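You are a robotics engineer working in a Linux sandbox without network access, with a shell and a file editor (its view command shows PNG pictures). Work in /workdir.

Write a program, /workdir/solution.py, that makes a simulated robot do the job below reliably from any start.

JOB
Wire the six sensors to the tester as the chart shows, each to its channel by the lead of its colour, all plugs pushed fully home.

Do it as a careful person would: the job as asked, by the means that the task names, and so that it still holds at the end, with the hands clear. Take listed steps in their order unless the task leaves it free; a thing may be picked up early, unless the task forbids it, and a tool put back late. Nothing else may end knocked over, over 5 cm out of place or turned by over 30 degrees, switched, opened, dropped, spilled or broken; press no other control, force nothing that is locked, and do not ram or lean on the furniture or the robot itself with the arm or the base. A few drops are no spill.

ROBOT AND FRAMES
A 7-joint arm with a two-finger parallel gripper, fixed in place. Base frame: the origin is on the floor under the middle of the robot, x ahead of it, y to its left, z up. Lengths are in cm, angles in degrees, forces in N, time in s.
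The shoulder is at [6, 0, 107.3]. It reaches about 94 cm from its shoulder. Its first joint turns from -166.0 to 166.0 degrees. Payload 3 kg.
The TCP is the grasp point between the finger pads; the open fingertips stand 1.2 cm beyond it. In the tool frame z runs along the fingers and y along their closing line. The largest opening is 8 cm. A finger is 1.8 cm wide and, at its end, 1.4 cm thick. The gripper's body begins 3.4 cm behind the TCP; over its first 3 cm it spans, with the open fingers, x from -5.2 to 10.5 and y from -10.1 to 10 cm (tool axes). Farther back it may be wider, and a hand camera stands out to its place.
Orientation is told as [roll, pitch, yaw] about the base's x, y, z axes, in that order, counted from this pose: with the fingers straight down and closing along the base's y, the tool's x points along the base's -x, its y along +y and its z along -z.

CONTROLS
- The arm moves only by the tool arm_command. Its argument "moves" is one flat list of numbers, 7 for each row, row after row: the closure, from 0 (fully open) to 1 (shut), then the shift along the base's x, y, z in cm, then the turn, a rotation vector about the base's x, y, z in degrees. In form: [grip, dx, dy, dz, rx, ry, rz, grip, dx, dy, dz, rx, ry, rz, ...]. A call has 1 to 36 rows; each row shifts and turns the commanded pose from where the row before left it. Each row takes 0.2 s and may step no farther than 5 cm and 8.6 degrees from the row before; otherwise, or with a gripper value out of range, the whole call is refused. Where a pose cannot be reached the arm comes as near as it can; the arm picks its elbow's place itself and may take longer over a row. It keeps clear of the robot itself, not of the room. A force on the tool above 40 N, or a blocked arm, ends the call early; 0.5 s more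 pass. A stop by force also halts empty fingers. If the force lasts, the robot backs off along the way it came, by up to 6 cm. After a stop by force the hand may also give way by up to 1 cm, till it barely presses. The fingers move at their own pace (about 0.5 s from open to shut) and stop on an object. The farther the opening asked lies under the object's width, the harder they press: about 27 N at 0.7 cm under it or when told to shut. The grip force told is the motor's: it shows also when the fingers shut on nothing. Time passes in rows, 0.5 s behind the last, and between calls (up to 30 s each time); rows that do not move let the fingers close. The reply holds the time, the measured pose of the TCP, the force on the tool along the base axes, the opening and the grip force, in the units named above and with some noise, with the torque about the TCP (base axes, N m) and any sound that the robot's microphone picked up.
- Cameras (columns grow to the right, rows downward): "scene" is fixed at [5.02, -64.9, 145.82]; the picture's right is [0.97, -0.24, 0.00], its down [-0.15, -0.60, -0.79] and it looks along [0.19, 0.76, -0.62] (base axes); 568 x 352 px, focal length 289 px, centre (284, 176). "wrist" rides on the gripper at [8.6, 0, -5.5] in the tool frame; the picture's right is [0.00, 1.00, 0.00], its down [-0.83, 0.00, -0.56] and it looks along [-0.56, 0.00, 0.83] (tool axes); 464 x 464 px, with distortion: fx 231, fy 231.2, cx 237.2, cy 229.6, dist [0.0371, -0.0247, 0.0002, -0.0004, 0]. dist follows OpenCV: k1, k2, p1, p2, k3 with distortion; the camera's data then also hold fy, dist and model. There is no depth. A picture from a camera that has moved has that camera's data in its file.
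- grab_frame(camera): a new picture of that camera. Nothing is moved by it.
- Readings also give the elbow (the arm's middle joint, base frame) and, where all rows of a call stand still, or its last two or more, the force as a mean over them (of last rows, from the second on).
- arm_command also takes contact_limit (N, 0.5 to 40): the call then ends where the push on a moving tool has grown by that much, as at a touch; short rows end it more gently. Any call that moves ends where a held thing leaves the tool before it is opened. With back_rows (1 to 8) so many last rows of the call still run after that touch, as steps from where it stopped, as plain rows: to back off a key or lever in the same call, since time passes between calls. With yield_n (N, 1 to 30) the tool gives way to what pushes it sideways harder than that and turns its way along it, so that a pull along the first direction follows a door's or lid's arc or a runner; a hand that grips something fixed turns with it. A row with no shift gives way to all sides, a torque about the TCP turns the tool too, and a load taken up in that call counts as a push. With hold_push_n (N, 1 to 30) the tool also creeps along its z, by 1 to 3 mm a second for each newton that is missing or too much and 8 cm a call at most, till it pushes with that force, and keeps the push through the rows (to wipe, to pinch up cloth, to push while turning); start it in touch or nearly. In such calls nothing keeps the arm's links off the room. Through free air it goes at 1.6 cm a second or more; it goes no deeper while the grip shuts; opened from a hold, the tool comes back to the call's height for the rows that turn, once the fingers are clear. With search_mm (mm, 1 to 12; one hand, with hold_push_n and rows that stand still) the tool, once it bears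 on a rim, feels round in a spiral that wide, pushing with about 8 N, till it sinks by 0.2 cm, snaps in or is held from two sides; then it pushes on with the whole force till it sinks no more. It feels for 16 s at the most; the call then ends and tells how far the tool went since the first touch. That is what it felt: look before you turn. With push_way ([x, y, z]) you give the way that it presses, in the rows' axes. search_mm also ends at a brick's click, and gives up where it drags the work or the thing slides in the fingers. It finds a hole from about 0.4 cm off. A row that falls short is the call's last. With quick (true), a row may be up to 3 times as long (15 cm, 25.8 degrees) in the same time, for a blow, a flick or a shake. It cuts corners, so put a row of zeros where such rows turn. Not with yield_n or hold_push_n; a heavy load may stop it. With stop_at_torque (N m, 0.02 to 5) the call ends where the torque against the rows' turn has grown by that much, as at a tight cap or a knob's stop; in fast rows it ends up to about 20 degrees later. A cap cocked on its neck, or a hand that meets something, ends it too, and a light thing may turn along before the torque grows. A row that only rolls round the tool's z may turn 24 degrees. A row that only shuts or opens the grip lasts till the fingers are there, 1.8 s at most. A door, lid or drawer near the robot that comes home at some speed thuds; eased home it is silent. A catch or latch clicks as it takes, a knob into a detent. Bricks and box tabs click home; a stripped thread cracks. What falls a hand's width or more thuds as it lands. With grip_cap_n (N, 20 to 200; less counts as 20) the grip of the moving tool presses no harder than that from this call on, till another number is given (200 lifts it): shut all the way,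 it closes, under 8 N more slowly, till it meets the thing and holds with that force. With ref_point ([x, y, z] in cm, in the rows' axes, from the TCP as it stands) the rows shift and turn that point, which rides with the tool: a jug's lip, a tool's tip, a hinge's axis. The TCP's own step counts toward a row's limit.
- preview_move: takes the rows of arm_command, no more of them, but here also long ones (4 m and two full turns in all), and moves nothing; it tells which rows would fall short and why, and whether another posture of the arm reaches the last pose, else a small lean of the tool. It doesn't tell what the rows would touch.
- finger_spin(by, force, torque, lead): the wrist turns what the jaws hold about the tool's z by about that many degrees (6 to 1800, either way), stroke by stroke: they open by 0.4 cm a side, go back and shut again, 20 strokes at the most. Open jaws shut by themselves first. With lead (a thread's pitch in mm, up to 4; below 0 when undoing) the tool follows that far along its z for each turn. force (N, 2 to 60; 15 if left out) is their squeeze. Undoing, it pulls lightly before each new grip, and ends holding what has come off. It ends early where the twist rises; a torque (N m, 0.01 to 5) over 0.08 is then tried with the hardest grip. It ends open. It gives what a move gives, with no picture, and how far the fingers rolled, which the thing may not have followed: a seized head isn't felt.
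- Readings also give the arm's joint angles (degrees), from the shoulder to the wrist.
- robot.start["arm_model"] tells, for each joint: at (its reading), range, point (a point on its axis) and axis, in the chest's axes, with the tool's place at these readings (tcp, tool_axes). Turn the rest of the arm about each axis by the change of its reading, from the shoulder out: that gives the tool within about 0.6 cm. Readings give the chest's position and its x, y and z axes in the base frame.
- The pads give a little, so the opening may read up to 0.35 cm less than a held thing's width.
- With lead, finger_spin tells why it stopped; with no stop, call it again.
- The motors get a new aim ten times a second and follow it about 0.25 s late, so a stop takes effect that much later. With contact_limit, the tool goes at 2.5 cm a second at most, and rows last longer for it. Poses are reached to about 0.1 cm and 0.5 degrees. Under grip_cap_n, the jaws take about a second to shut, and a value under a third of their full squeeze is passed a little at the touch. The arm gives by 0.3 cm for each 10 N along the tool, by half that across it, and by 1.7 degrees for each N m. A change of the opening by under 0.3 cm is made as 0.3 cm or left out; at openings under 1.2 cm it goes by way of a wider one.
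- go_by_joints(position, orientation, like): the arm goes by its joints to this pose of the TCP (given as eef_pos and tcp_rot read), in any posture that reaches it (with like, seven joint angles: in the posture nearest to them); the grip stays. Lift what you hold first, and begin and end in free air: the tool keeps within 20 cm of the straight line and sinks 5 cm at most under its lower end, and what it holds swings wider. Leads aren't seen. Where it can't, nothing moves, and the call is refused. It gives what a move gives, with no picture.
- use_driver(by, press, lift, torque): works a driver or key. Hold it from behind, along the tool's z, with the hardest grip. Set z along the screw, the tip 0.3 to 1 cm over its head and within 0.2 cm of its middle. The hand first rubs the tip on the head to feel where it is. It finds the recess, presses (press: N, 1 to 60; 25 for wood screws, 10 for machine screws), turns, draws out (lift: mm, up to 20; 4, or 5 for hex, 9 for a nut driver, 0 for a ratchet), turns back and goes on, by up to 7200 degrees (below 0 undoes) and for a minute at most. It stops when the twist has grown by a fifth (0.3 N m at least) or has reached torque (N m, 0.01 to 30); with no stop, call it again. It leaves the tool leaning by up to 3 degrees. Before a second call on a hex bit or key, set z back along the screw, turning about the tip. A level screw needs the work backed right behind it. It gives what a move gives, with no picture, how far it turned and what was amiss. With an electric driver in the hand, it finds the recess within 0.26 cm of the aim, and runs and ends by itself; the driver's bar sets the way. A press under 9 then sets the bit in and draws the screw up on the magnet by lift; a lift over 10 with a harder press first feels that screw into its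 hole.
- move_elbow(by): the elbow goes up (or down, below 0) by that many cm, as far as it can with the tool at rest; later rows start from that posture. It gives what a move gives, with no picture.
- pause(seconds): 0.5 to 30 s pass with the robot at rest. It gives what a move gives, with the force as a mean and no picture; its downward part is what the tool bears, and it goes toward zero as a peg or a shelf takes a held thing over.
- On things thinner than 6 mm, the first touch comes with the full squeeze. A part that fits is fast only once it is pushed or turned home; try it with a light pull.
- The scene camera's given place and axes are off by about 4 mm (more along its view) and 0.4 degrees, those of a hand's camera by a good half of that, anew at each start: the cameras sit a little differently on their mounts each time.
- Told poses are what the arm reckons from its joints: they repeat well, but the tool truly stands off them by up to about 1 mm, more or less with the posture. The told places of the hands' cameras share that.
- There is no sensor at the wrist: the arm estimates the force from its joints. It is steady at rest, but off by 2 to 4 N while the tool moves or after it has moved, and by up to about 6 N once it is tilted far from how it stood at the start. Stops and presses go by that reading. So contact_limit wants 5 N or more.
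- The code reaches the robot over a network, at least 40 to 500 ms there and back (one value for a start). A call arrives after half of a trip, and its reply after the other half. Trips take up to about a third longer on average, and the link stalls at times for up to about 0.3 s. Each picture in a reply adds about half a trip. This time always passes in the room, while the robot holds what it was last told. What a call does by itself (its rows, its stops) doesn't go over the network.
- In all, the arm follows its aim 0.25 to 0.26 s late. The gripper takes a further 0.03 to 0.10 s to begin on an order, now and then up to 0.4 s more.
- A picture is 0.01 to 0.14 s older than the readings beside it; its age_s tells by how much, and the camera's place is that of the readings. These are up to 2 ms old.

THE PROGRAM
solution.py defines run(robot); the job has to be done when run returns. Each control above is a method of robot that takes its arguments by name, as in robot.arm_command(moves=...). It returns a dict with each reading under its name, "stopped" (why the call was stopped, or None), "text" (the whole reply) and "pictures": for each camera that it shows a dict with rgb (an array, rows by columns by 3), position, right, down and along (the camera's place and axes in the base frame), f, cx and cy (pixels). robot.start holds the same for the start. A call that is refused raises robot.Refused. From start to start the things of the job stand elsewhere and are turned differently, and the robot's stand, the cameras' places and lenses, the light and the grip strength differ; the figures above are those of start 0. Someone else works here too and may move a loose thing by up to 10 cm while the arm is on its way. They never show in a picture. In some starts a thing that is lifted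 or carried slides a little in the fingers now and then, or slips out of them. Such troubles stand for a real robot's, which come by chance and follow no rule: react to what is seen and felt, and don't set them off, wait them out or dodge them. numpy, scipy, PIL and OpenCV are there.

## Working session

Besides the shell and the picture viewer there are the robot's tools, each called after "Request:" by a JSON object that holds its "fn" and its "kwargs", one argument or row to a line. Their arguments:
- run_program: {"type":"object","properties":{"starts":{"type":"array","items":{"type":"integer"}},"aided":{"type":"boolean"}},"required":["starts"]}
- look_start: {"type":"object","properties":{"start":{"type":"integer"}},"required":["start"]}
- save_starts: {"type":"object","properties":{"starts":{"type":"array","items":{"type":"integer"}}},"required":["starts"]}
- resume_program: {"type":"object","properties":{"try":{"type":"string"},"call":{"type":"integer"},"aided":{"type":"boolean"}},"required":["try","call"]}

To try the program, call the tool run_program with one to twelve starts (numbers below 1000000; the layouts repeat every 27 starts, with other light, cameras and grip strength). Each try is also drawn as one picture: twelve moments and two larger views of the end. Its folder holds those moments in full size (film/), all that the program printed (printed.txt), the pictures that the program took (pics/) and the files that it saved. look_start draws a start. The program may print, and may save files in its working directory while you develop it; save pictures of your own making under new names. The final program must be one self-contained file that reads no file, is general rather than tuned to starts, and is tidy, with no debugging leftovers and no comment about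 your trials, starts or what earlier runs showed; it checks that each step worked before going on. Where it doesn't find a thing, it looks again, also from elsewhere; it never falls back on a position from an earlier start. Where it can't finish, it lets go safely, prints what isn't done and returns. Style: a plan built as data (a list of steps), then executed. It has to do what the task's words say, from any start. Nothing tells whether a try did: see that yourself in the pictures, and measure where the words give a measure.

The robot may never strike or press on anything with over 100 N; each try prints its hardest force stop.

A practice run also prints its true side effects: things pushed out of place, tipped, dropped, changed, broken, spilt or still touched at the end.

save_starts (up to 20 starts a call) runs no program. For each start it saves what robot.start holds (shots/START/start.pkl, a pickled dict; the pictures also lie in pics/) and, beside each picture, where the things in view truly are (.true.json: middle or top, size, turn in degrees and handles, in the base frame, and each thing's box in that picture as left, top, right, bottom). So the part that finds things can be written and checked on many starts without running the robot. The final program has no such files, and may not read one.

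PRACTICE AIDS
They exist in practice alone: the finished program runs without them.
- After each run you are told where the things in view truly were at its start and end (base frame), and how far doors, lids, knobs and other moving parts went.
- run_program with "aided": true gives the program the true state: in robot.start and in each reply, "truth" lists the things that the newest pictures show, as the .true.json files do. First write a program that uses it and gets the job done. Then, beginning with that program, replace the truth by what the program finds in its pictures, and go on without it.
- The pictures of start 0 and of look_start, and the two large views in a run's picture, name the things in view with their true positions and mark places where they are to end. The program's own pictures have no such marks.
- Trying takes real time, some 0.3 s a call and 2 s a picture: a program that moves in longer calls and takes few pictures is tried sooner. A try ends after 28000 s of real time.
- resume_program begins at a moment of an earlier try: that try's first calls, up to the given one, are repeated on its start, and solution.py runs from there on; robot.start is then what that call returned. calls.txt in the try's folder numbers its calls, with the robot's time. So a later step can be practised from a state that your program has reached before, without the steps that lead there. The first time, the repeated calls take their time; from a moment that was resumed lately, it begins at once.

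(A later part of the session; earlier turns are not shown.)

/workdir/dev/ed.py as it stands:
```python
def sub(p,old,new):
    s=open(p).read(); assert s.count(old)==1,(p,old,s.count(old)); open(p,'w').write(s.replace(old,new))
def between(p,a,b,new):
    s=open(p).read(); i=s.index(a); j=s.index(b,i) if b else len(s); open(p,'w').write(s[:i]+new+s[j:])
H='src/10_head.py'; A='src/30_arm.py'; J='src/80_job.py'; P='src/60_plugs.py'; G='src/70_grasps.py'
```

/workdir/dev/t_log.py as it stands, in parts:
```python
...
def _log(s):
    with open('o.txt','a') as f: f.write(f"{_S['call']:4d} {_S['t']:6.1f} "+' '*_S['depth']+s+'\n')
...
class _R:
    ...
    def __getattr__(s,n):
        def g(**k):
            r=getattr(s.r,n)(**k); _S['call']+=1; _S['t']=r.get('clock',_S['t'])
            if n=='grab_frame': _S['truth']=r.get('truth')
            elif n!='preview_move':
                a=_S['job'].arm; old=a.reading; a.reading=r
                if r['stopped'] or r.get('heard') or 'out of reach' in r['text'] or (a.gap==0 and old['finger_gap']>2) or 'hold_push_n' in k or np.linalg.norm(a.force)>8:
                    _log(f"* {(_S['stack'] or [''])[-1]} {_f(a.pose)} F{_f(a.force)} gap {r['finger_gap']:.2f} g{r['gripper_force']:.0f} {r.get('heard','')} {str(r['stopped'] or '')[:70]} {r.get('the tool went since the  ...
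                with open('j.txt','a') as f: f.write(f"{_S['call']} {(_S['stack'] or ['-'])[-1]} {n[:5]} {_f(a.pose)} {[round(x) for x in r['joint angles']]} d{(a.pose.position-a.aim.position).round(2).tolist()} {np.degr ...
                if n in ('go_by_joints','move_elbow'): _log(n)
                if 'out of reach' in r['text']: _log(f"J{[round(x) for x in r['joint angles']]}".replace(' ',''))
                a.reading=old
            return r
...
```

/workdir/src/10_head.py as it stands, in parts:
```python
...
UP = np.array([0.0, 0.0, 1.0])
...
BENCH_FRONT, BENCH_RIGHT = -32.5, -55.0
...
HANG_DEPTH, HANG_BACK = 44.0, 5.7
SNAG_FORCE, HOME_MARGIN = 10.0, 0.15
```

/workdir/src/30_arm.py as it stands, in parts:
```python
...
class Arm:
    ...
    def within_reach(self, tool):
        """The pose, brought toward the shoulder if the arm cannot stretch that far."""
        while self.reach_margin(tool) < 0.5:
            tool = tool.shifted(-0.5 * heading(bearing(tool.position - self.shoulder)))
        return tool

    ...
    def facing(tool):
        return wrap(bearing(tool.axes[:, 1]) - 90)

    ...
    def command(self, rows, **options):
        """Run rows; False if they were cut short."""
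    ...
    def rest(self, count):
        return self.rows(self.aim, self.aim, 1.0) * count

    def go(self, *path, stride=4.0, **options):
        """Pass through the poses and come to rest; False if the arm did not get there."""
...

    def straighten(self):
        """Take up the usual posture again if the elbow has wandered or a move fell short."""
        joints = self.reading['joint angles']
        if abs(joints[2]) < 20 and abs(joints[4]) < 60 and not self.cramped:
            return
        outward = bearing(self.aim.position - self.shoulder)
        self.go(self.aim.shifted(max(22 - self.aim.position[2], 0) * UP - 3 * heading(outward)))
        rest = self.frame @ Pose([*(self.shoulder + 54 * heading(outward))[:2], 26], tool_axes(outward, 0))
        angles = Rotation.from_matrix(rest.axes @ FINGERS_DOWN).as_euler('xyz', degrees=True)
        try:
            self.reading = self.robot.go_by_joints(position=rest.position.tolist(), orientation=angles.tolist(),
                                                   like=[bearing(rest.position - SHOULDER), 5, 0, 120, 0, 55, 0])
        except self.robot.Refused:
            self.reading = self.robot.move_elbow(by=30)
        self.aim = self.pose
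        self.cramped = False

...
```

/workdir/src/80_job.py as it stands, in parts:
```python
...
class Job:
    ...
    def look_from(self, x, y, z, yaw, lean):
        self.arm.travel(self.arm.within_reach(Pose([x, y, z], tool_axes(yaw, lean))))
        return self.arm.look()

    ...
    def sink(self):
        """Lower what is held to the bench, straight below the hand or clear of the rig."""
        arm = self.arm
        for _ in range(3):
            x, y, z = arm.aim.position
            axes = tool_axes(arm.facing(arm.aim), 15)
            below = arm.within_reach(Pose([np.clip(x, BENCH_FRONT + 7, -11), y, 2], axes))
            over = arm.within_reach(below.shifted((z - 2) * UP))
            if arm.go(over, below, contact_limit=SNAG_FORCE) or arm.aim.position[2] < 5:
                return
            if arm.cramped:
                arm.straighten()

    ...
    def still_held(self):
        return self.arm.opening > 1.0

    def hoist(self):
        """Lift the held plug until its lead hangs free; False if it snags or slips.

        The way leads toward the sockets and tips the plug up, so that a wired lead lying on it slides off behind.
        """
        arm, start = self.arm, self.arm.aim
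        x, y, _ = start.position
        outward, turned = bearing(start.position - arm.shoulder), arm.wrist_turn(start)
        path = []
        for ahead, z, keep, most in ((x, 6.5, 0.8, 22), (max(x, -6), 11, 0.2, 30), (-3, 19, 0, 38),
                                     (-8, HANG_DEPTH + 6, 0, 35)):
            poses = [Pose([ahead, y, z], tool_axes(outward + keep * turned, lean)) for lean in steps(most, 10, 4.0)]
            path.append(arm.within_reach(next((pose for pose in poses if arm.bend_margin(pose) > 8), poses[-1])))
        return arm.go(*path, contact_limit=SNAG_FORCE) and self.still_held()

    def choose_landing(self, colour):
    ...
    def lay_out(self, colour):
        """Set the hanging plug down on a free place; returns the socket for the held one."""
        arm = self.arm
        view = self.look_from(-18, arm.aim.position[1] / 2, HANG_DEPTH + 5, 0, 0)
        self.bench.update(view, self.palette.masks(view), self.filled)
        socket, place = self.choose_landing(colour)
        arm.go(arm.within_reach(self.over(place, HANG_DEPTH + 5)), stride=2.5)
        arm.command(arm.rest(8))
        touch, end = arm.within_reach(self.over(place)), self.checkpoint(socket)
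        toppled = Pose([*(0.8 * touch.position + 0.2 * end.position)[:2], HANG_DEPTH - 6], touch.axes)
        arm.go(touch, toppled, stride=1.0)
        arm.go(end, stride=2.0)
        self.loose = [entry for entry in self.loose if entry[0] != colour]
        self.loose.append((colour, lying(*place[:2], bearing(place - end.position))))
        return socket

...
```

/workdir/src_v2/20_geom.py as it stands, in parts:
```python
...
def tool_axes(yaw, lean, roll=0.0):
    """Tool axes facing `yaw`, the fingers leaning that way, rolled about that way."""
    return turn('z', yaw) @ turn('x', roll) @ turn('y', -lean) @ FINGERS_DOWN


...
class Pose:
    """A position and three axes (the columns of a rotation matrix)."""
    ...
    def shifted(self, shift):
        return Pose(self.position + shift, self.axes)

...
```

View /workdir/v/a.png

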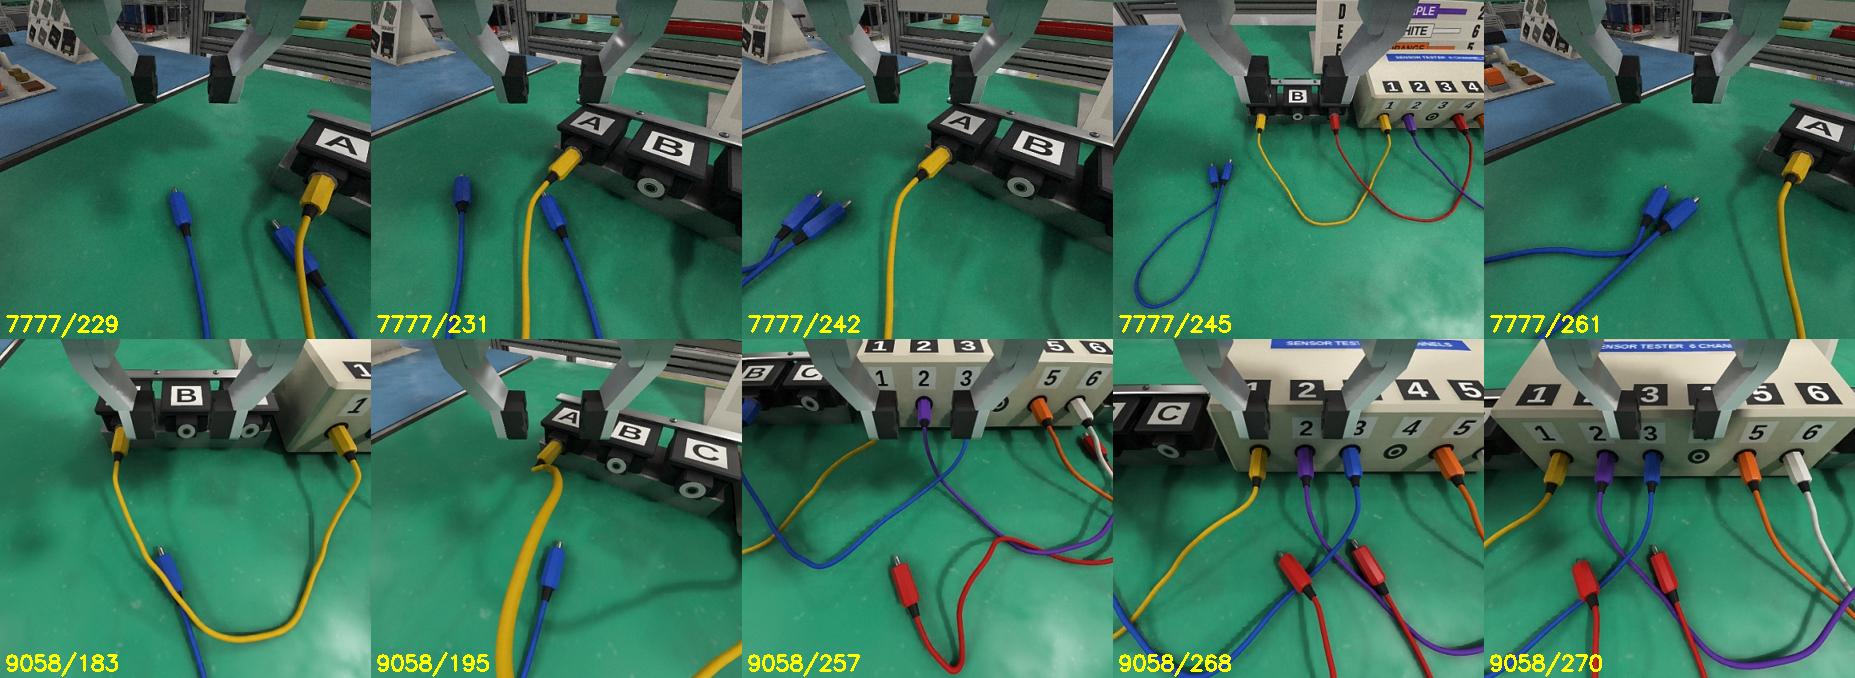

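```bash
cd /workdir && python3 - <<'E'
exec(open('dev/ed.py').read())
sub(A,'''    def straighten(self):
''','''    def raise_elbow(self):
        """Bring the elbow back over the line from shoulder to wrist, with the tool at rest."""
        if abs(self.reading['joint angles'][2]) > 10:
            self.reading = self.robot.move_elbow(by=30)
            self.aim = self.pose

    def straighten(self):
''')
sub(A,"""            self.reading = self.robot.move_elbow(by=30)
        self.aim = self.pose
        self.cramped""","""            self.raise_elbow()
        self.aim = self.pose
        self.cramped""")
sub(J,"""            x, y, z = arm.aim.position
            axes = tool_axes(arm.facing(arm.aim), 15)
            below = arm.within_reach(Pose([np.clip(x, BENCH_FRONT + 7, -11), y, 2], axes))
            over = arm.within_reach(below.shifted((z - 2) * UP))
            if arm.go(over, below, contact_limit=SNAG_FORCE) or arm.aim.position[2] < 5:
""","""            x, y, _ = arm.aim.position
            below = Pose([np.clip(x, BENCH_FRONT + 7, -11), y, 2], tool_axes(arm.facing(arm.aim), 15))
            if arm.go(arm.within_reach(below), contact_limit=SNAG_FORCE) or arm.aim.position[2] < 5:
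""")
sub(J,"(-8, HANG_DEPTH + 6, 0, 35)):","(-6, HANG_DEPTH + 6, 0, 30)):")
sub(J,"""        return arm.go(*path, contact_limit=SNAG_FORCE) and self.still_held()
""","""        if not arm.go(*path[:-1], contact_limit=SNAG_FORCE):
            return False
        arm.raise_elbow()
        # The trailing plug may jerk once as it comes free.
        return any(arm.go(path[-1], contact_limit=SNAG_FORCE) for _ in range(2)) and self.still_held()
""")
sub(J,"view = self.look_from(-18, arm.aim.position[1] / 2, HANG_DEPTH + 5, 0, 0)","view = self.look_from(-10, arm.aim.position[1] / 2, HANG_DEPTH + 5, 0, -10)")
sub(J,"""        arm.command(arm.rest(8))
""","""        arm.raise_elbow()
        arm.command(arm.rest(8))
""")
sub('dev/t_log.py',"if n in ('go_by_joints','move_elbow'): _log(n)","if n=='go_by_joints': _log(n)\n                if n=='move_elbow': open('e.txt','a').write(f\"{_S['call']} {old['joint angles']} {r['text']}\\n\")")
E
dev/mk; awk 'length>120{print FILENAME": "FNR}' src/*.py
```

```text
(no output)
```

Request:
{"fn": "run_program", "kwargs": {
  "starts": [11519,34,9058,7777],
  "aided": true
}}

```text
start 11519: the program ran to its end; ended at 807 s after 293 calls; force stops 0; side effects: none; picture: runs/016_start11519/film.png
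truly, at the start (base frame, cm): yellow lead middle [12.4, 37.4, 74.3]; yellow plug middle [10.8, 49.7, 74.7], turned -9.0 degrees; yellow plug middle [17.8, 48.6, 74.7], turned -9.0 degrees; blue lead middle [-2.4, 75.1, 74.3]; blue plug middle [9.0, 80.0, 74.7], turned -83.0 degrees; blue plug middle [9.9, 73.1, 74.7], turned -83.0 degrees; red lead middle [29.1, 31.7, 74.3]; red plug middle [36.0, 42.1, 74.7], turned -50.0 degrees; red plug middle [40.5, 36.7, 74.7], turned -50.0 degrees; purple lead middle [24.7, 40.8, 74.3]; purple plug middle [29.3, 52.4, 74.7], turned -38.0 degrees; purple plug middle [34.8, 48.0, 74.7], turned -38.0 degrees; white lead middle [47.7, 12.4, 74.4]; white plug middle [55.0, 22.4, 74.7], turned -50.0 degrees; white plug middle [59.3, 16.9, 74.7], turned -54.0 degrees; orange lead middle [41.0, 18.1, 74.4]
truly, at the end (base frame, cm): yellow lead middle [16.2, 58.4, 75.6]; yellow plug middle [15.5, 73.6, 78.2], turned -45.0 degrees; yellow plug middle [31.1, 58.0, 78.2], turned -45.0 degrees; blue lead middle [21.9, 52.9, 76.1]; blue plug middle [20.1, 68.9, 78.2], turned -45.0 degrees; blue plug middle [37.3, 51.7, 78.2], turned -45.0 degrees; red lead middle [25.0, 49.4, 75.8]; red plug middle [24.8, 64.2, 78.2], turned -45.0 degrees; red plug middle [40.4, 48.6, 78.2], turned -45.0 degrees; purple lead middle [37.0, 39.3, 75.9]; purple plug middle [52.9, 36.1, 78.2], turned -45.0 degrees; purple plug middle [34.2, 54.8, 78.2], turned 135.0 degrees; white lead middle [44.9, 28.6, 76.2]; white plug middle [57.6, 31.4, 78.2], turned 135.0 degrees; white plug middle [46.6, 42.4, 78.2], turned -45.0 degrees; orange lead middle [46.1, 29.6, 75.8]

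start 34: the program ran to its end; ended at 820 s after 313 calls; force stops 0; side effects: none; picture: runs/016_start34/film.png
truly, at the start (base frame, cm): yellow lead middle [7.7, 54.3, 74.4]; yellow plug middle [18.5, 60.5, 74.7], turned -74.0 degrees; yellow plug middle [20.2, 53.9, 74.7], turned -73.0 degrees; blue lead middle [3.3, 54.9, 74.4]; blue plug middle [2.6, 67.2, 74.7], turned -13.0 degrees; blue plug middle [9.4, 65.9, 74.7], turned -15.0 degrees; red lead middle [32.8, 29.9, 74.4]; red plug middle [37.4, 41.5, 74.7], turned -37.0 degrees; red plug middle [42.9, 37.2, 74.7], turned -39.0 degrees; purple lead middle [23.8, 50.9, 74.3]; purple plug middle [28.3, 62.9, 74.7], turned -43.0 degrees; purple plug middle [33.4, 58.1, 74.7], turned -43.0 degrees; white lead middle [51.8, 5.7, 74.3]; white plug middle [51.6, 18.1, 74.7], turned -16.0 degrees; white plug middle [58.3, 16.2, 74.7], turned -16.0 degrees; orange lead middle [41.3, 28.0, 74.3]
truly, at the end (base frame, cm): yellow lead middle [19.6, 62.0, 75.7]; yellow plug middle [19.0, 77.1, 78.2], turned -45.0 degrees; yellow plug middle [34.6, 61.5, 78.2], turned -46.0 degrees; blue lead middle [24.9, 57.2, 76.3]; blue plug middle [40.8, 55.3, 78.2], turned -45.0 degrees; blue plug middle [23.7, 72.5, 78.2], turned 135.0 degrees; red lead middle [28.7, 52.7, 75.8]; red plug middle [28.3, 67.8, 78.2], turned -45.0 degrees; red plug middle [44.0, 52.2, 78.2], turned -45.0 degrees; purple lead middle [40.9, 42.0, 75.8]; purple plug middle [37.8, 58.3, 78.2], turned -43.0 degrees; purple plug middle [56.4, 39.7, 78.2], turned -46.0 degrees; white lead middle [47.7, 32.6, 75.7]; white plug middle [50.2, 45.9, 78.2], turned -45.0 degrees; white plug middle [61.1, 35.0, 78.2], turned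 -45.0 degrees; orange lead middle [50.2, 33.3, 75.9]

start 9058: the program ran to its end; ended at 2484 s after 827 calls; force stops 0; side effects: none; picture: runs/016_start9058/film.png
truly, at the start (base frame, cm): yellow lead middle [25.1, 60.1, 74.3]; yellow plug middle [33.9, 69.0, 74.7], turned -61.0 degrees; yellow plug middle [37.3, 62.8, 74.7], turned -61.0 degrees; blue lead middle [18.3, 57.6, 74.4]; blue plug middle [24.8, 68.4, 74.7], turned -46.0 degrees; blue plug middle [29.3, 63.1, 74.7], turned -49.0 degrees; red lead middle [45.4, 42.9, 74.3]; red plug middle [54.3, 51.7, 74.7], turned -62.0 degrees; red plug middle [57.6, 45.5, 74.7], turned -62.0 degrees; purple lead middle [34.3, 46.2, 74.3]; purple plug middle [40.9, 56.8, 74.7], turned -48.0 degrees; purple plug middle [45.6, 51.6, 74.7], turned -48.0 degrees; white lead middle [61.7, 26.0, 74.3]; white plug middle [72.6, 31.8, 74.7], turned -77.0 degrees; white plug middle [74.1, 25.0, 74.7], turned -77.0 degrees; orange lead middle [52.0, 25.2, 74.4]
truly, at the end (base frame, cm): yellow lead middle [30.3, 65.9, 76.4]; yellow plug middle [29.6, 80.7, 78.2], turned -45.0 degrees; yellow plug middle [45.2, 65.1, 78.2], turned -45.0 degrees; blue lead middle [36.6, 60.0, 75.9]; blue plug middle [34.2, 76.0, 78.2], turned -45.0 degrees; blue plug middle [51.4, 58.8, 78.2], turned -45.0 degrees; red lead middle [40.4, 56.3, 76.3]; red plug middle [38.9, 71.3, 78.2], turned 119.0 degrees; red plug middle [54.5, 55.7, 78.2], turned -45.0 degrees; purple lead middle [51.1, 46.0, 75.8]; purple plug middle [48.3, 61.9, 78.2], turned -45.0 degrees; purple plug middle [67.0, 43.2, 78.2], turned -46.0 degrees; white lead middle [59.1, 35.9, 75.9]; white plug middle [71.7, 38.5, 78.2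], turned 135.0 degrees; white plug middle [60.7, 49.4, 78.1], turned -44.0 degrees; orange lead middle [60.7, 36.7, 76.2]

start 7777: the program ran to its end; ended at 950 s after 326 calls; force stops 0; side effects: none; picture: runs/016_start7777/film.png
truly, at the start (base frame, cm): yellow lead middle [57.4, 40.5, 74.4]; yellow plug middle [69.8, 40.2, 74.7], turned -107.0 degrees; yellow plug middle [67.8, 33.6, 74.7], turned -108.0 degrees; blue lead middle [60.0, 47.1, 74.4]; blue plug middle [68.3, 56.2, 74.7], turned -60.0 degrees; blue plug middle [72.2, 50.4, 74.7], turned -60.0 degrees; red lead middle [55.8, 10.5, 74.5]; red plug middle [68.2, 9.1, 74.7], turned -117.0 degrees; red plug middle [65.0, 2.9, 74.7], turned -117.0 degrees; purple lead middle [50.1, 21.5, 74.3]; purple plug middle [62.3, 18.9, 74.7], turned -119.0 degrees; purple plug middle [58.9, 12.7, 74.7], turned -119.0 degrees; white lead middle [57.8, -26.1, 74.3]; white plug middle [69.2, -21.0, 74.7], turned -82.0 degrees; white plug middle [70.1, -28.0, 74.7], turned -82.0 degrees; orange lead middle [45.8, 6.9, 74.3]
truly, at the end (base frame, cm): yellow lead middle [62.7, 34.8, 75.6]; yellow plug middle [73.0, 46.1, 78.2], turned -90.0 degrees; yellow plug middle [73.0, 24.0, 78.2], turned -90.0 degrees; blue lead middle [63.0, 27.7, 76.3]; blue plug middle [73.0, 15.2, 78.2], turned -90.0 degrees; blue plug middle [73.0, 39.5, 78.2], turned 90.0 degrees; red lead middle [63.0, 23.2, 76.0]; red plug middle [73.0, 10.8, 78.2], turned -90.0 degrees; red plug middle [73.0, 32.9, 78.2], turned 90.0 degrees; purple lead middle [63.6, 5.9, 75.7]; purple plug middle [73.0, 19.6, 78.2], turned -90.0 degrees; purple plug middle [72.9, -6.9, 78.1], turned -91.0 degrees; white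 lead middle [61.9, -5.4, 75.6]; white plug middle [72.9, 2.0, 78.2], turned -90.0 degrees; white plug middle [73.0, -13.5, 78.2], turned -90.0 degrees; orange lead middle [63.8, -6.8, 75.9]
```

```bash
cd /workdir; dev/sm 016 2500; dev/js 016; ls runs | tail -20
```

```text
016_start34 ['313', '820.1']  ybrypbr-wpw- x -1.55..-1.45 
  74 WHITE; gj; 85 * hoist T(-3.0,-31.9,19.0 y-24 l38) OOR; 85 J[45,24,-12,126,32,-8,-18]; 90 * connect T(-18.1,-43.1,48.9 y-33 l20) OOR; 90 J[63,-17,-46,114,-17,59,12]; gj; 
  119 PURPLE; 132 * connect T(-17.9,11.6,49.0 y27 l20) OOR; 132 J[50,-18,19,120,8,58,-6]; 
  159 YELLOW; 168 * hoist T(-3.0,16.1,19.0 y31 l38) OOR; 168 J[51,28,14,120,-27,-5,14]; 173 * connect T(-14.6,48.7,49.0 y50 l20) OOR; 173 J[79,47,42,37,-33,83,8]; 177 hold[0.06, -0.05, -5.83, 0.92]; gj; 
  202 RED; 206 G(P(-13.7,-5.0 y10) -0.1 c5.7 y-20 l20); 217 * connect T(-19.4,-6.8,49.0 y7 l19) OOR; 217 J[48,-29,3,131,2,59,-2]; 
  244 BLUE; gj; 257 * hoist T(-3.0,36.9,18.9 y48 l38) OOR; 257 J[68,43,17,94,-12,8,-5]; 262 * connect T(-19.0,35.2,49.0 y46 l20) OOR; 262 J[66,7,26,94,-4,60,2]; 281 * carry T(-22.7,25.8,7.7 y85 l20) F[0.4,0.1,-2.7] gap 0.00 g21 SLIP; 281 carry(1) -> False; 283 survey([blue]); gj; 
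016_start7777 ['326', '949.8']  ybrypbrowpwo x -1.63..-1.49 
  33 WHITE; 46 * connect T(-18.1,-42.8,49.0 y-31 l20) OOR; 46 J[15,-10,-42,110,-10,58,6]; 50 hold[-0.09, -0.62, -10.76, 0.83]; 50 measure_hold False; 50 insert -> False; 50 free_place P(-12.0,-19.0 y0); 67 * connect T(-18.0,-42.9,49.0 y-31 l20) OOR; 67 J[25,-12,-51,109,-12,59,8]; 71 hold[-0.02, 0.01, 4.56, 0.83]; 74 push(8) -> False; 74 withdraw(8); 79 * insert T(-2.1,-11.0,5.1 y-0 l23 r1) F[-10.6,-1.7,1.9] gap 1.31 g33 snap  [0.86, 0.01, 0.21]; gj; 
  101 YELLOW; 114 * connect T(-19.4,44.2,49.0 y49 l20) OOR; 114 J[31,29,28,64,-15,71,6]; 
  141 RED; 154 * connect T(-20.8,29.0,49.0 y41 l20) OOR; 154 J[-13,2,56,100,-3,60,2]; 158 hold[-0.02, -0.18, -6.54, 0.89]; gj; 
  183 ORANGE; 196 * connect T(-17.3,-5.9,49.0 y8 l20) OOR; 196 J[-25,-23,28,122,14,59,-11]; 
  223 PURPLE; 236 * connect T(-19.8,9.9,49.0 y25 l20) OOR; 236 J[-3,-18,24,119,10,58,-7]; 
  263 BLUE; 267 G(P(-6.7,41.0 y62) -7.3 c6.8 y56 l15); 272 * take T(-10.6,34.9,1.6 y56 l15) F[-2.5,-2.2,0.5] gap 0.27 g34; 272 free_place P(-14.0,41.0 y31); 285 * hoist T(-3.0,41.4,19.0 y45 l38) OOR; 285 J[32,52,10,75,-8,16,-2]; 290 * connect T(-18.9,35.2,49.0 y44 l20) OOR; 290 J[32,12,14,86,-4,62,2]; 
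016_start9058 ['827', '2483.7']  ybrypbr-wpw- x -1.60..-1.46 
  66 YELLOW; 78 * connect T(-18.8,43.8,49.0 y42 l20) F[-2.0,0.7,0.4] gap 1.30 g38 thud; 79 * connect T(-18.8,43.8,49.0 y42 l20) OOR; 79 J[78,29,15,61,-9,71,3]; 
  106 ORANGE; 119 * connect T(-14.0,-40.8,49.0 y-29 l20) OOR; 119 J[43,15,-31,84,10,64,-6]; 
  185 BLUE; 200 * connect T(-18.4,34.6,49.1 y36 l20) OOR; 200 J[64,16,20,81,-6,64,3]; 204 hold[0.84, 0.29, 5.98, 0.53]; 204 measure_hold False; 204 insert -> False; 204 free_place P(-20.0,6.2 y0); 217 * hoist T(-3.0,7.2,19.1 y14 l38) OOR; 217 J[41,34,13,108,-30,2,20]; 222 * connect T(-18.4,34.5,49.0 y36 l20) OOR; 222 J[70,15,13,82,-4,63,2]; 226 hold[-0.21, 0.39, 17.96, 0.85]; 226 measure_hold False; 226 insert -> False; 226 free_place P(-20.0,6.2 y0); 239 * hoist T(-3.0,7.1,19.0 y14 l38) OOR; 239 J[43,34,10,108,-28,0,19]; 244 * connect T(-18.4,34.5,49.0 y36 l20) OOR; 244 J[74,15,9,82,-3,63,2]; 248 hold[-0.43, 0.65, 24.88, 0.76]; 248 measure_hold False; 248 insert -> False; 248 free_place P(-20.0,6.2 y0); 261 * hoist T(-2.9,8.2,19.0 y15 l37) OOR; 261 J[44,34,11,108,-25,2,15]; 266 * connect T(-18.5,34.6,49.0 y36 l20) OOR; 266 J[50,18,38,82,-13,64,7]; 270 hold[-0.41, 0.58, 20.62, 0.65]; 270 measure_hold False; 270 insert -> False; 270 free_place P(-20.0,6.2 y0); 283 * hoist T(-3.0,7.3,19.0 y15 l38) OOR; 283 J[39,35,14,107,-36,2,24]; 288 * connect T(-18.5,34.6,49.0 y36 l20) OOR; 288 J[56,17,30,82,-10,64,5]; 292 hold[-0.51, 0.64, 24.75, 0.27]; 292 measure_hold False; 292 insert -> False; 292 free_place P(-20.0,6.2 y0); 305 * hoist T(-2.9,7.7,19.0 y15 l38) OOR; 305 J[43,34,12,108,-25,1,15]; 310 * connect T(-18.4,34.5,49.0 y36 l20) OOR; 310 J[49,18,39,82,-14,64,8]; 314 hold[-0.03, 0.51, 21.55, 0.13]; 314 measure_hold False; 314 insert -> False; 314 free_place P(-20.0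,6.2 y0); 327 * hoist T(-3.0,8.0,19.0 y15 l38) OOR; 327 J[42,34,12,108,-29,1,18]; 332 * connect T(-18.4,34.5,49.0 y36 l20) OOR; 332 J[74,15,9,82,-3,64,2]; 336 hold[0.05, 0.66, 28.43, 0.28]; 336 measure_hold False; 336 insert -> False; 336 free_place P(-20.0,6.2 y0); 349 * hoist T(-2.9,7.8,19.1 y15 l38) OOR; 349 J[43,34,11,108,-26,1,16]; 354 * connect T(-18.4,34.5,49.0 y36 l20) OOR; 354 J[49,18,40,81,-14,64,8]; 358 hold[0.07, 0.59, 29.24, 0.28]; 358 measure_hold False; 358 insert -> False; 358 free_place P(-20.0,6.2 y0); 369 * take T(-19.9,7.9,1.6 y-47 l20) F[-0.6,-0.2,1.0] gap 1.49 g38; 371 take -> False G(P(-19.6,7.6 y-47) -0.4 c0.0 y-47 l20); gj; 407 hold[0.33, -0.2, 21.99, 0.04]; 407 measure_hold False; 407 insert -> False; 407 free_place P(-14.0,3
016_start11519 ['293', '806.7']  ybrypbr-wpw- x -1.60..-1.53 
  29 YELLOW; gj; 40 * hoist T(-3.0,13.6,19.0 y32 l38) OOR; 40 J[49,21,16,132,-24,-9,10]; 45 * connect T(-19.8,44.6,49.0 y54 l20) OOR; 45 J[61,18,46,84,-16,64,9]; 
  72 ORANGE; gj; 87 * connect T(-16.3,-42.4,49.0 y-34 l20) OOR; 87 J[149,22,-144,119,16,59,-12]; gj; 
  116 PURPLE; 129 * connect T(-18.0,11.9,49.0 y30 l20) OOR; 129 J[55,-26,16,127,10,59,-7]; 
  156 RED; 165 * hoist T(-3.0,-3.6,19.0 y9 l38) OOR; 165 J[67,15,-21,140,-36,-15,33]; 170 * connect T(-17.3,-8.6,49.0 y5 l20) OOR; 170 J[42,-35,6,135,5,61,-4]; gj; 
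  199 WHITE; gj; 210 * hoist T(-3.0,-37.2,19.0 y-27 l38) OOR; 210 J[32,19,-10,134,-1,-10,6]; 215 * connect T(-18.4,-43.4,49.0 y-37 l20) OOR; 215 J[32,-20,-20,121,-9,58,6]; 
  242 BLUE; 257 * connect T(-19.2,35.5,48.9 y49 l20) OOR; 257 J[67,0,28,101,0,59,0]; 
016_start11519 min [4, -40, -144, 52, -42, -17, -137] max [163, 62, 67, 158, 130, 109, 112] F>8: 0
016_start34 min [-10, -42, -65, 37, -50, -12, -104] max [135, 61, 47, 154, 55, 104, 103] F>8: 0
016_start7777 min [-54, -42, -51, 44, -56, -8, -92] max [48, 64, 60, 150, 41, 111, 96] F>8: 1
016_start9058 min [10, -40, -50, 40, -48, -15, -94] max [128, 70, 46, 150, 35, 114, 107] F>8: 1
014_start48
014_start50
014_start51
014_start52
015_start1003
015_start10432
015_start11519
015_start12666
015_start2017
015_start3040
015_start4009
015_start5121
015_start6234
015_start7777
015_start8100
015_start9058
016_start11519
016_start34
016_start7777
016_start9058
```

```bash
cd /workdir; wc -l src/*.py; cat src/10_head.py src/20_geom.py src/30_arm.py
```

```text
   64 src/10_head.py
  145 src/20_geom.py
  151 src/30_arm.py
  123 src/40_rig.py
   86 src/50_chart.py
  259 src/60_plugs.py
   74 src/70_grasps.py
  504 src/80_job.py
   46 src/90_run.py
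 1452 total
"""Wire six sensors to a tester as its chart shows.

Lengths are in cm, angles in degrees, forces in N.  The rig frame has its origin on
the bench under the middle of the row of sockets, x into the sockets, y to the left
and z up.  A plug's frame has its origin in the plug's middle and x along its pin.
"""
import itertools
from collections import namedtuple
from functools import partial

import cv2
import numpy as np
from scipy import ndimage, optimize
from scipy.spatial.transform import Rotation

UP = np.array([0.0, 0.0, 1.0])

# The robot.
SHOULDER = np.array([6.0, 0.0, 107.3])
UPPER_ARM, FOREARM, WRIST_OFFSET, HAND_LENGTH = 32.65, 39.25, 8.8, 20.7
WRIST_BEND = 111.0
FINGERS_DOWN = np.diag([-1.0, 1.0, -1.0])
FULL_GAP, WORK_GAP = 8.0, 2.8
TIP_HEIGHT = 0.15
# Edges of an open finger's pad in the tool frame: middle, outward normal, length.
PAD_EDGES = [([0.9, 4.924, 0.2], [0, 1, 0], 0.8), ([0.9, 4.4, 0.965], [0, 0, 1], 0.4),
             ([-0.8, 4.39, -0.53], [0, 0, -1], 0.2)]

# The tester and the sensors.
SOCKET_Y = np.array([33.1, 26.5, 19.9, 11.0, 6.6, 2.2, -2.2, -6.6, -11.0, -19.9, -26.5, -33.1])
ON_TESTER = np.abs(SOCKET_Y) < 15
SENSORS, CHANNELS, SOCKET_NAMES = 'ABCDEF', '123456', 'ABC123456DEF'
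SOCKET_HEIGHT = 4.12
SOCKETS = np.outer(SOCKET_Y, [0, 1, 0]) + SOCKET_HEIGHT * UP
TESTER_TOP, TESTER_HALF_WIDTH, TESTER_DEPTH = 8.8, 14.3, 13.0
# Their outlines: range in x, range in y, height.
RIG_BLOCKS = [((0, TESTER_DEPTH), (-TESTER_HALF_WIDTH, TESTER_HALF_WIDTH), TESTER_TOP),
              ((0, 8), (16.4, 36.6), 5.7), ((0, 8), (-36.6, -16.4), 5.7)]
BENCH_FRONT, BENCH_RIGHT = -32.5, -55.0
TRAVEL_HEIGHT = 11.0

# The chart, in a frame at its foot: the way up its face, and its rows and columns.
CHART_SLOPE = np.array([0.5, 0.0, 0.866])
CHART_ROWS = 23.0 - 3.54 * np.arange(6)
LETTER_COLUMN, DIGIT_COLUMN = 15.45, -15.2
# Strokes of its signs; each pair of digits is a point, rightward and upward, from 0 to 9.
STROKES = {'A': ['00 39 69 90', '12 82'], 'B': ['05 65 97 98 69 09 00 60 91 93 65'],
           'C': ['97 98 69 39 08 01 30 60 91 93'], 'D': ['00 09 69 98 91 60 00'],
           'E': ['99 19 10 90', '15 75'], 'F': ['99 19 10', '15 75'],
           '1': ['18 69 60'], '2': ['07 08 39 69 98 96 02 00 90'],
           '3': ['08 39 69 98 96 55 35 55 94 91 60 30 01 02'], '4': ['70 79 59 03 02 92'],
           '5': ['89 19 05 56 95 91 60 30 01 02'], '6': ['98 69 39 08 01 30 60 91 94 65 05']}
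PRINT_COLOURS = {'yellow': (1.0, 0.85, 0.25), 'blue': (0.2, 0.35, 0.9), 'red': (0.8, 0.17, 0.17),
                 'purple': (0.45, 0.27, 0.78), 'white': (1.0, 1.0, 1.0), 'orange': (1.05, 0.5, 0.22)}

# The leads.  Tints are (red - green, blue - yellow) shares with the tester's lid as white.
TINTS = {'yellow': (0.075, -0.33), 'blue': (-0.12, 0.42), 'red': (0.47, -0.245),
         'purple': (0.095, 0.29), 'white': (-0.012, 0.03), 'orange': (0.28, -0.3)}
PLUG_RADIUS, PLUG_FRONT, PIN_TIP = 0.7, 1.6, 2.5
BODY_PROFILE = [(-1.55, 0.52), (-1.2, PLUG_RADIUS), (PLUG_FRONT, PLUG_RADIUS)]
BOOT_PROFILE = [(-2.5, 0.27), (-1.55, 0.39)]
# A lead that hangs from the hand: how far below and behind the grasp point its other plug ends.
HANG_DEPTH, HANG_BACK = 44.0, 5.7
SNAG_FORCE, HOME_MARGIN = 10.0, 0.15


class Unfinished(Exception):
    """The job cannot be taken any further."""


# ---------------------------------------------------------------- geometry

def turn(axis, angle):
    return Rotation.from_euler(axis, angle, degrees=True).as_matrix()


def heading(yaw):
    return np.array([np.cos(np.radians(yaw)), np.sin(np.radians(yaw)), 0.0])


def bearing(vector):
    return np.degrees(np.arctan2(vector[1], vector[0]))


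def wrap(angle):
    return (angle + 180.0) % 360.0 - 180.0


def tool_axes(yaw, lean, roll=0.0):
    """Tool axes facing `yaw`, the fingers leaning that way, rolled about that way."""
    return turn('z', yaw) @ turn('x', roll) @ turn('y', -lean) @ FINGERS_DOWN


def grid(rows, columns):
    """Points rows[i] + columns[j] as an array of rows by columns by 3."""
    return np.asarray(rows)[:, None, :] + np.asarray(columns)[None, :, :]


def area(xs, ys, step):
    """A grid of points at height zero over these ranges of x and y."""
    return grid(np.outer(steps(*xs, step), [1, 0, 0]), np.outer(steps(*ys, step), [0, 1, 0]))


def box(xs, ys, zs):
    """All points with these coordinates."""
    return np.array(list(itertools.product(xs, ys, zs)), float)


def steps(low, high, step):
    return np.linspace(low, high, int(round(abs(high - low) / step)) + 1)


class Pose:
    """A position and three axes (the columns of a rotation matrix)."""

    def __init__(self, position, axes):
        self.position = np.array(position, float)
        self.axes = np.array(axes, float)

    def __call__(self, points):
        return np.asarray(points, float) @ self.axes.T + self.position

    def __matmul__(self, other):
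        return Pose(self(other.position), self.axes @ other.axes)

    def local(self, points):
        return (np.asarray(points, float) - self.position) @ self.axes

    def inverse(self):
        return Pose(-self.position @ self.axes, self.axes.T)

    def shifted(self, shift):
        return Pose(self.position + shift, self.axes)

    @property
    def yaw(self):
        return bearing(self.axes[:, 0])


def small_pose(numbers):
    """The pose given by a shift and a rotation vector."""
    return Pose(numbers[:3], Rotation.from_rotvec(numbers[3:6], degrees=True).as_matrix())


def level_pose(numbers):
    """The pose given by a position and a yaw."""
    return Pose(numbers[:3], turn('z', numbers[3]))


class View:
    """A wrist picture, with the tool's pose and the camera's pose on the tool."""

    def __init__(self, picture, tool, mount):
        self.picture = picture
        self.rgb = picture['rgb']
        self.tool = tool
        self.mount = mount
        self.camera = tool @ mount

    def mounted(self, mount):
        return View(self.picture, self.tool, mount)

    def within(self, frame):
        """The same picture, for points given in another frame."""
        return View(self.picture, frame.inverse() @ self.tool, self.mount)

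    def in_hand(self):
        return self.within(self.tool)

    def project(self, points):
        lens = self.picture
        local = self.camera.local(points)
        depth = np.maximum(local[..., 2], 1e-3)
        x, y = local[..., 0] / depth, local[..., 1] / depth
        k1, k2, p1, p2, k3 = lens.get('dist', np.zeros(5))
        r2 = np.minimum(x * x + y * y, 2.2)
        gain = 1 + r2 * (k1 + r2 * (k2 + r2 * k3))
        u = x * gain + 2 * p1 * x * y + p2 * (r2 + 2 * x * x)
        v = y * gain + 2 * p2 * x * y + p1 * (r2 + 2 * y * y)
        return np.stack([lens['f'] * u + lens['cx'],
                         lens.get('fy', lens['f']) * v + lens['cy']], -1)

    def holds(self, points, border=2):
        pixels = self.project(points)
        size = np.array(self.rgb.shape[1::-1])
        return np.all((pixels >= border) & (pixels <= size - 1 - border), axis=-1)

    def sample(self, points, image=None):
        """The image's values at a grid of points in the room."""
        image = self.rgb if image is None else image
        pixels = np.clip(self.project(points), -9, 9999).astype(np.float32)
        return cv2.remap(image, pixels[..., 0], pixels[..., 1], cv2.INTER_LINEAR)

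    def grey(self):
        return self.rgb.astype(np.float32).mean(axis=2)


def likeness(a, b):
    """Normalised correlation of two arrays."""
    a, b = a - a.mean(), b - b.mean()
    return float((a * b).sum() / (np.sqrt((a * a).sum() * (b * b).sum()) + 1e-6))


def climb(score, start, sizes, rounds=300):
    """The numbers near `start` with the best score, and that score."""
    simplex = np.vstack([np.zeros(len(start)), np.eye(len(start))])
    found = optimize.minimize(lambda x: -score(start + x * sizes), simplex[0], method='Nelder-Mead',
                              options=dict(initial_simplex=simplex, xatol=0.02, fatol=1e-4, maxfev=rounds))
    return start + found.x * sizes, -found.fun


# ---------------------------------------------------------------- the arm

class Arm:
    """Moves the tool and takes wrist pictures, with all poses in a frame of choice."""

    def __init__(self, robot):
        self.robot = robot
        self.reading = robot.start
        self.frame = level_pose(np.zeros(4))
        self.aim = self.pose
        self.gap = FULL_GAP
        self.heard = ''
        self.cramped = False
        picture = robot.start['pictures']['wrist']
        axes = Rotation.from_matrix(np.array([picture['right'], picture['down'], picture['along']]).T)
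        self.mount = self.pose.inverse() @ Pose(picture['position'], axes.as_matrix())

    def work_in(self, frame):
        self.aim = frame.inverse() @ self.frame @ self.aim
        self.frame = frame

    @property
    def pose(self):
        axes = Rotation.from_euler('xyz', self.reading['tcp_rot'], degrees=True).as_matrix()
        return self.frame.inverse() @ Pose(self.reading['eef_pos'], axes @ FINGERS_DOWN)

    @property
    def force(self):
        return np.array(self.reading.get('mean force', self.reading['wrist_force'])) @ self.frame.axes

    @property
    def opening(self):
        return self.reading['finger_gap']

    @property
    def shoulder(self):
        return self.frame.local(SHOULDER)

    def reach_margin(self, tool):
        """How much farther the arm could stretch with the tool at this pose."""
        x, y, z = tool.local(self.shoulder) + [0.0, 0.0, HAND_LENGTH]
        return UPPER_ARM + FOREARM - np.hypot(np.hypot(x, y) - WRIST_OFFSET, z)

    def bend_margin(self, tool):
        """How many degrees farther the wrist could lean the tool away from the shoulder."""
        flange = tool([0, 0, -HAND_LENGTH]) - self.shoulder
        lean = np.arcsin(tool.axes[:, 2] @ heading(bearing(flange)))
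        out, up = np.hypot(*flange[:2]) - WRIST_OFFSET * np.cos(lean), flange[2] - WRIST_OFFSET * np.sin(lean)
        span = np.hypot(out, up)
        at_wrist = np.arccos(np.clip((FOREARM ** 2 + span ** 2 - UPPER_ARM ** 2) / (2 * FOREARM * span), -1, 1))
        return WRIST_BEND - np.degrees(at_wrist - np.arctan2(up, out) + lean)

    def within_reach(self, tool):
        """The pose, brought toward the shoulder if the arm cannot stretch that far."""
        while self.reach_margin(tool) < 0.5:
            tool = tool.shifted(-0.5 * heading(bearing(tool.position - self.shoulder)))
        return tool

    @staticmethod
    def facing(tool):
        return wrap(bearing(tool.axes[:, 1]) - 90)

    @staticmethod
    def lean(tool):
        return np.degrees(np.arcsin(-tool.axes[2, 0]))

    def wrist_turn(self, tool):
        """How far the hand is turned from facing away from the shoulder."""
        return wrap(self.facing(tool) - bearing(tool.position - self.shoulder))

    def look(self):
        picture = self.robot.grab_frame(camera='wrist')['pictures']['wrist']
        return View({**picture, 'gap': self.opening}, self.pose, self.mount)

    def rows(self, start, end, stride):
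        shift = self.frame.axes @ (end.position - start.position)
        spin = self.frame.axes @ Rotation.from_matrix(end.axes @ start.axes.T).as_rotvec(degrees=True)
        count = int(np.ceil(max(np.linalg.norm(shift) / stride, np.linalg.norm(spin) / 8.0, 1e-6)))
        return [[1 - self.gap / FULL_GAP, *(shift / count), *(spin / count)]] * count

    def command(self, rows, **options):
        """Run rows; False if they were cut short."""
        for first in range(0, len(rows), 36):
            moves = [float(value) for row in rows[first:first + 36] for value in row]
            self.reading = self.robot.arm_command(moves=moves, **options)
            self.heard += str(self.reading.get('heard', ''))
            short = 'out of reach' in self.reading['text']
            self.cramped |= short
            if short or self.reading['stopped']:
                self.aim = self.pose
                return False
        return True

    def rest(self, count):
        return self.rows(self.aim, self.aim, 1.0) * count

    def go(self, *path, stride=4.0, **options):
        """Pass through the poses and come to rest; False if the arm did not get there."""
        rows = []
        for pose in path:
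            rows += self.rows(self.aim, pose, stride)
            self.aim = pose
        arrived = self.command(rows + self.rest(2), **options)
        if np.linalg.norm(self.force) < 8:
            self.aim = self.pose
        return arrived

    def grip(self, gap):
        self.gap = gap
        self.command(self.rest(3))

    def travel(self, goal, via=None, stride=4.0, **options):
        """Go up, over everything on the bench, and down to the goal."""
        start, end = (pose.shifted(max(TRAVEL_HEIGHT - pose.position[2], 0) * UP) for pose in (via or self.aim, goal))
        path = [start, end, goal]
        turns = self.wrist_turn(start), self.wrist_turn(end)
        if abs(turns[0] - turns[1]) > 120:
            middle = (start.position + end.position) / 2
            path.insert(1, Pose(middle, tool_axes(bearing(middle - self.shoulder) + np.mean(turns), 10)))
        return self.go(*path, stride=stride, **options)

    def raise_elbow(self):
        """Bring the elbow back over the line from shoulder to wrist, with the tool at rest."""
        if abs(self.reading['joint angles'][2]) > 10:
            self.reading = self.robot.move_elbow(by=30)
            self.aim = self.pose

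    def straighten(self):
        """Take up the usual posture again if the elbow has wandered or a move fell short."""
        joints = self.reading['joint angles']
        if abs(joints[2]) < 20 and abs(joints[4]) < 60 and not self.cramped:
            return
        outward = bearing(self.aim.position - self.shoulder)
        self.go(self.aim.shifted(max(22 - self.aim.position[2], 0) * UP - 3 * heading(outward)))
        rest = self.frame @ Pose([*(self.shoulder + 54 * heading(outward))[:2], 26], tool_axes(outward, 0))
        angles = Rotation.from_matrix(rest.axes @ FINGERS_DOWN).as_euler('xyz', degrees=True)
        try:
            self.reading = self.robot.go_by_joints(position=rest.position.tolist(), orientation=angles.tolist(),
                                                   like=[bearing(rest.position - SHOULDER), 5, 0, 120, 0, 55, 0])
        except self.robot.Refused:
            self.raise_elbow()
        self.aim = self.pose
        self.cramped = False

    def feel_home(self, force, search):
        """Press along the frame's x, feeling for a hole, until the tool sinks no more."""
        self.heard = ''
        self.command(self.rest(5), hold_push_n=force, search_mm=search, push_way=self.frame.axes[:, 0].tolist())
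        self.aim = self.pose
```

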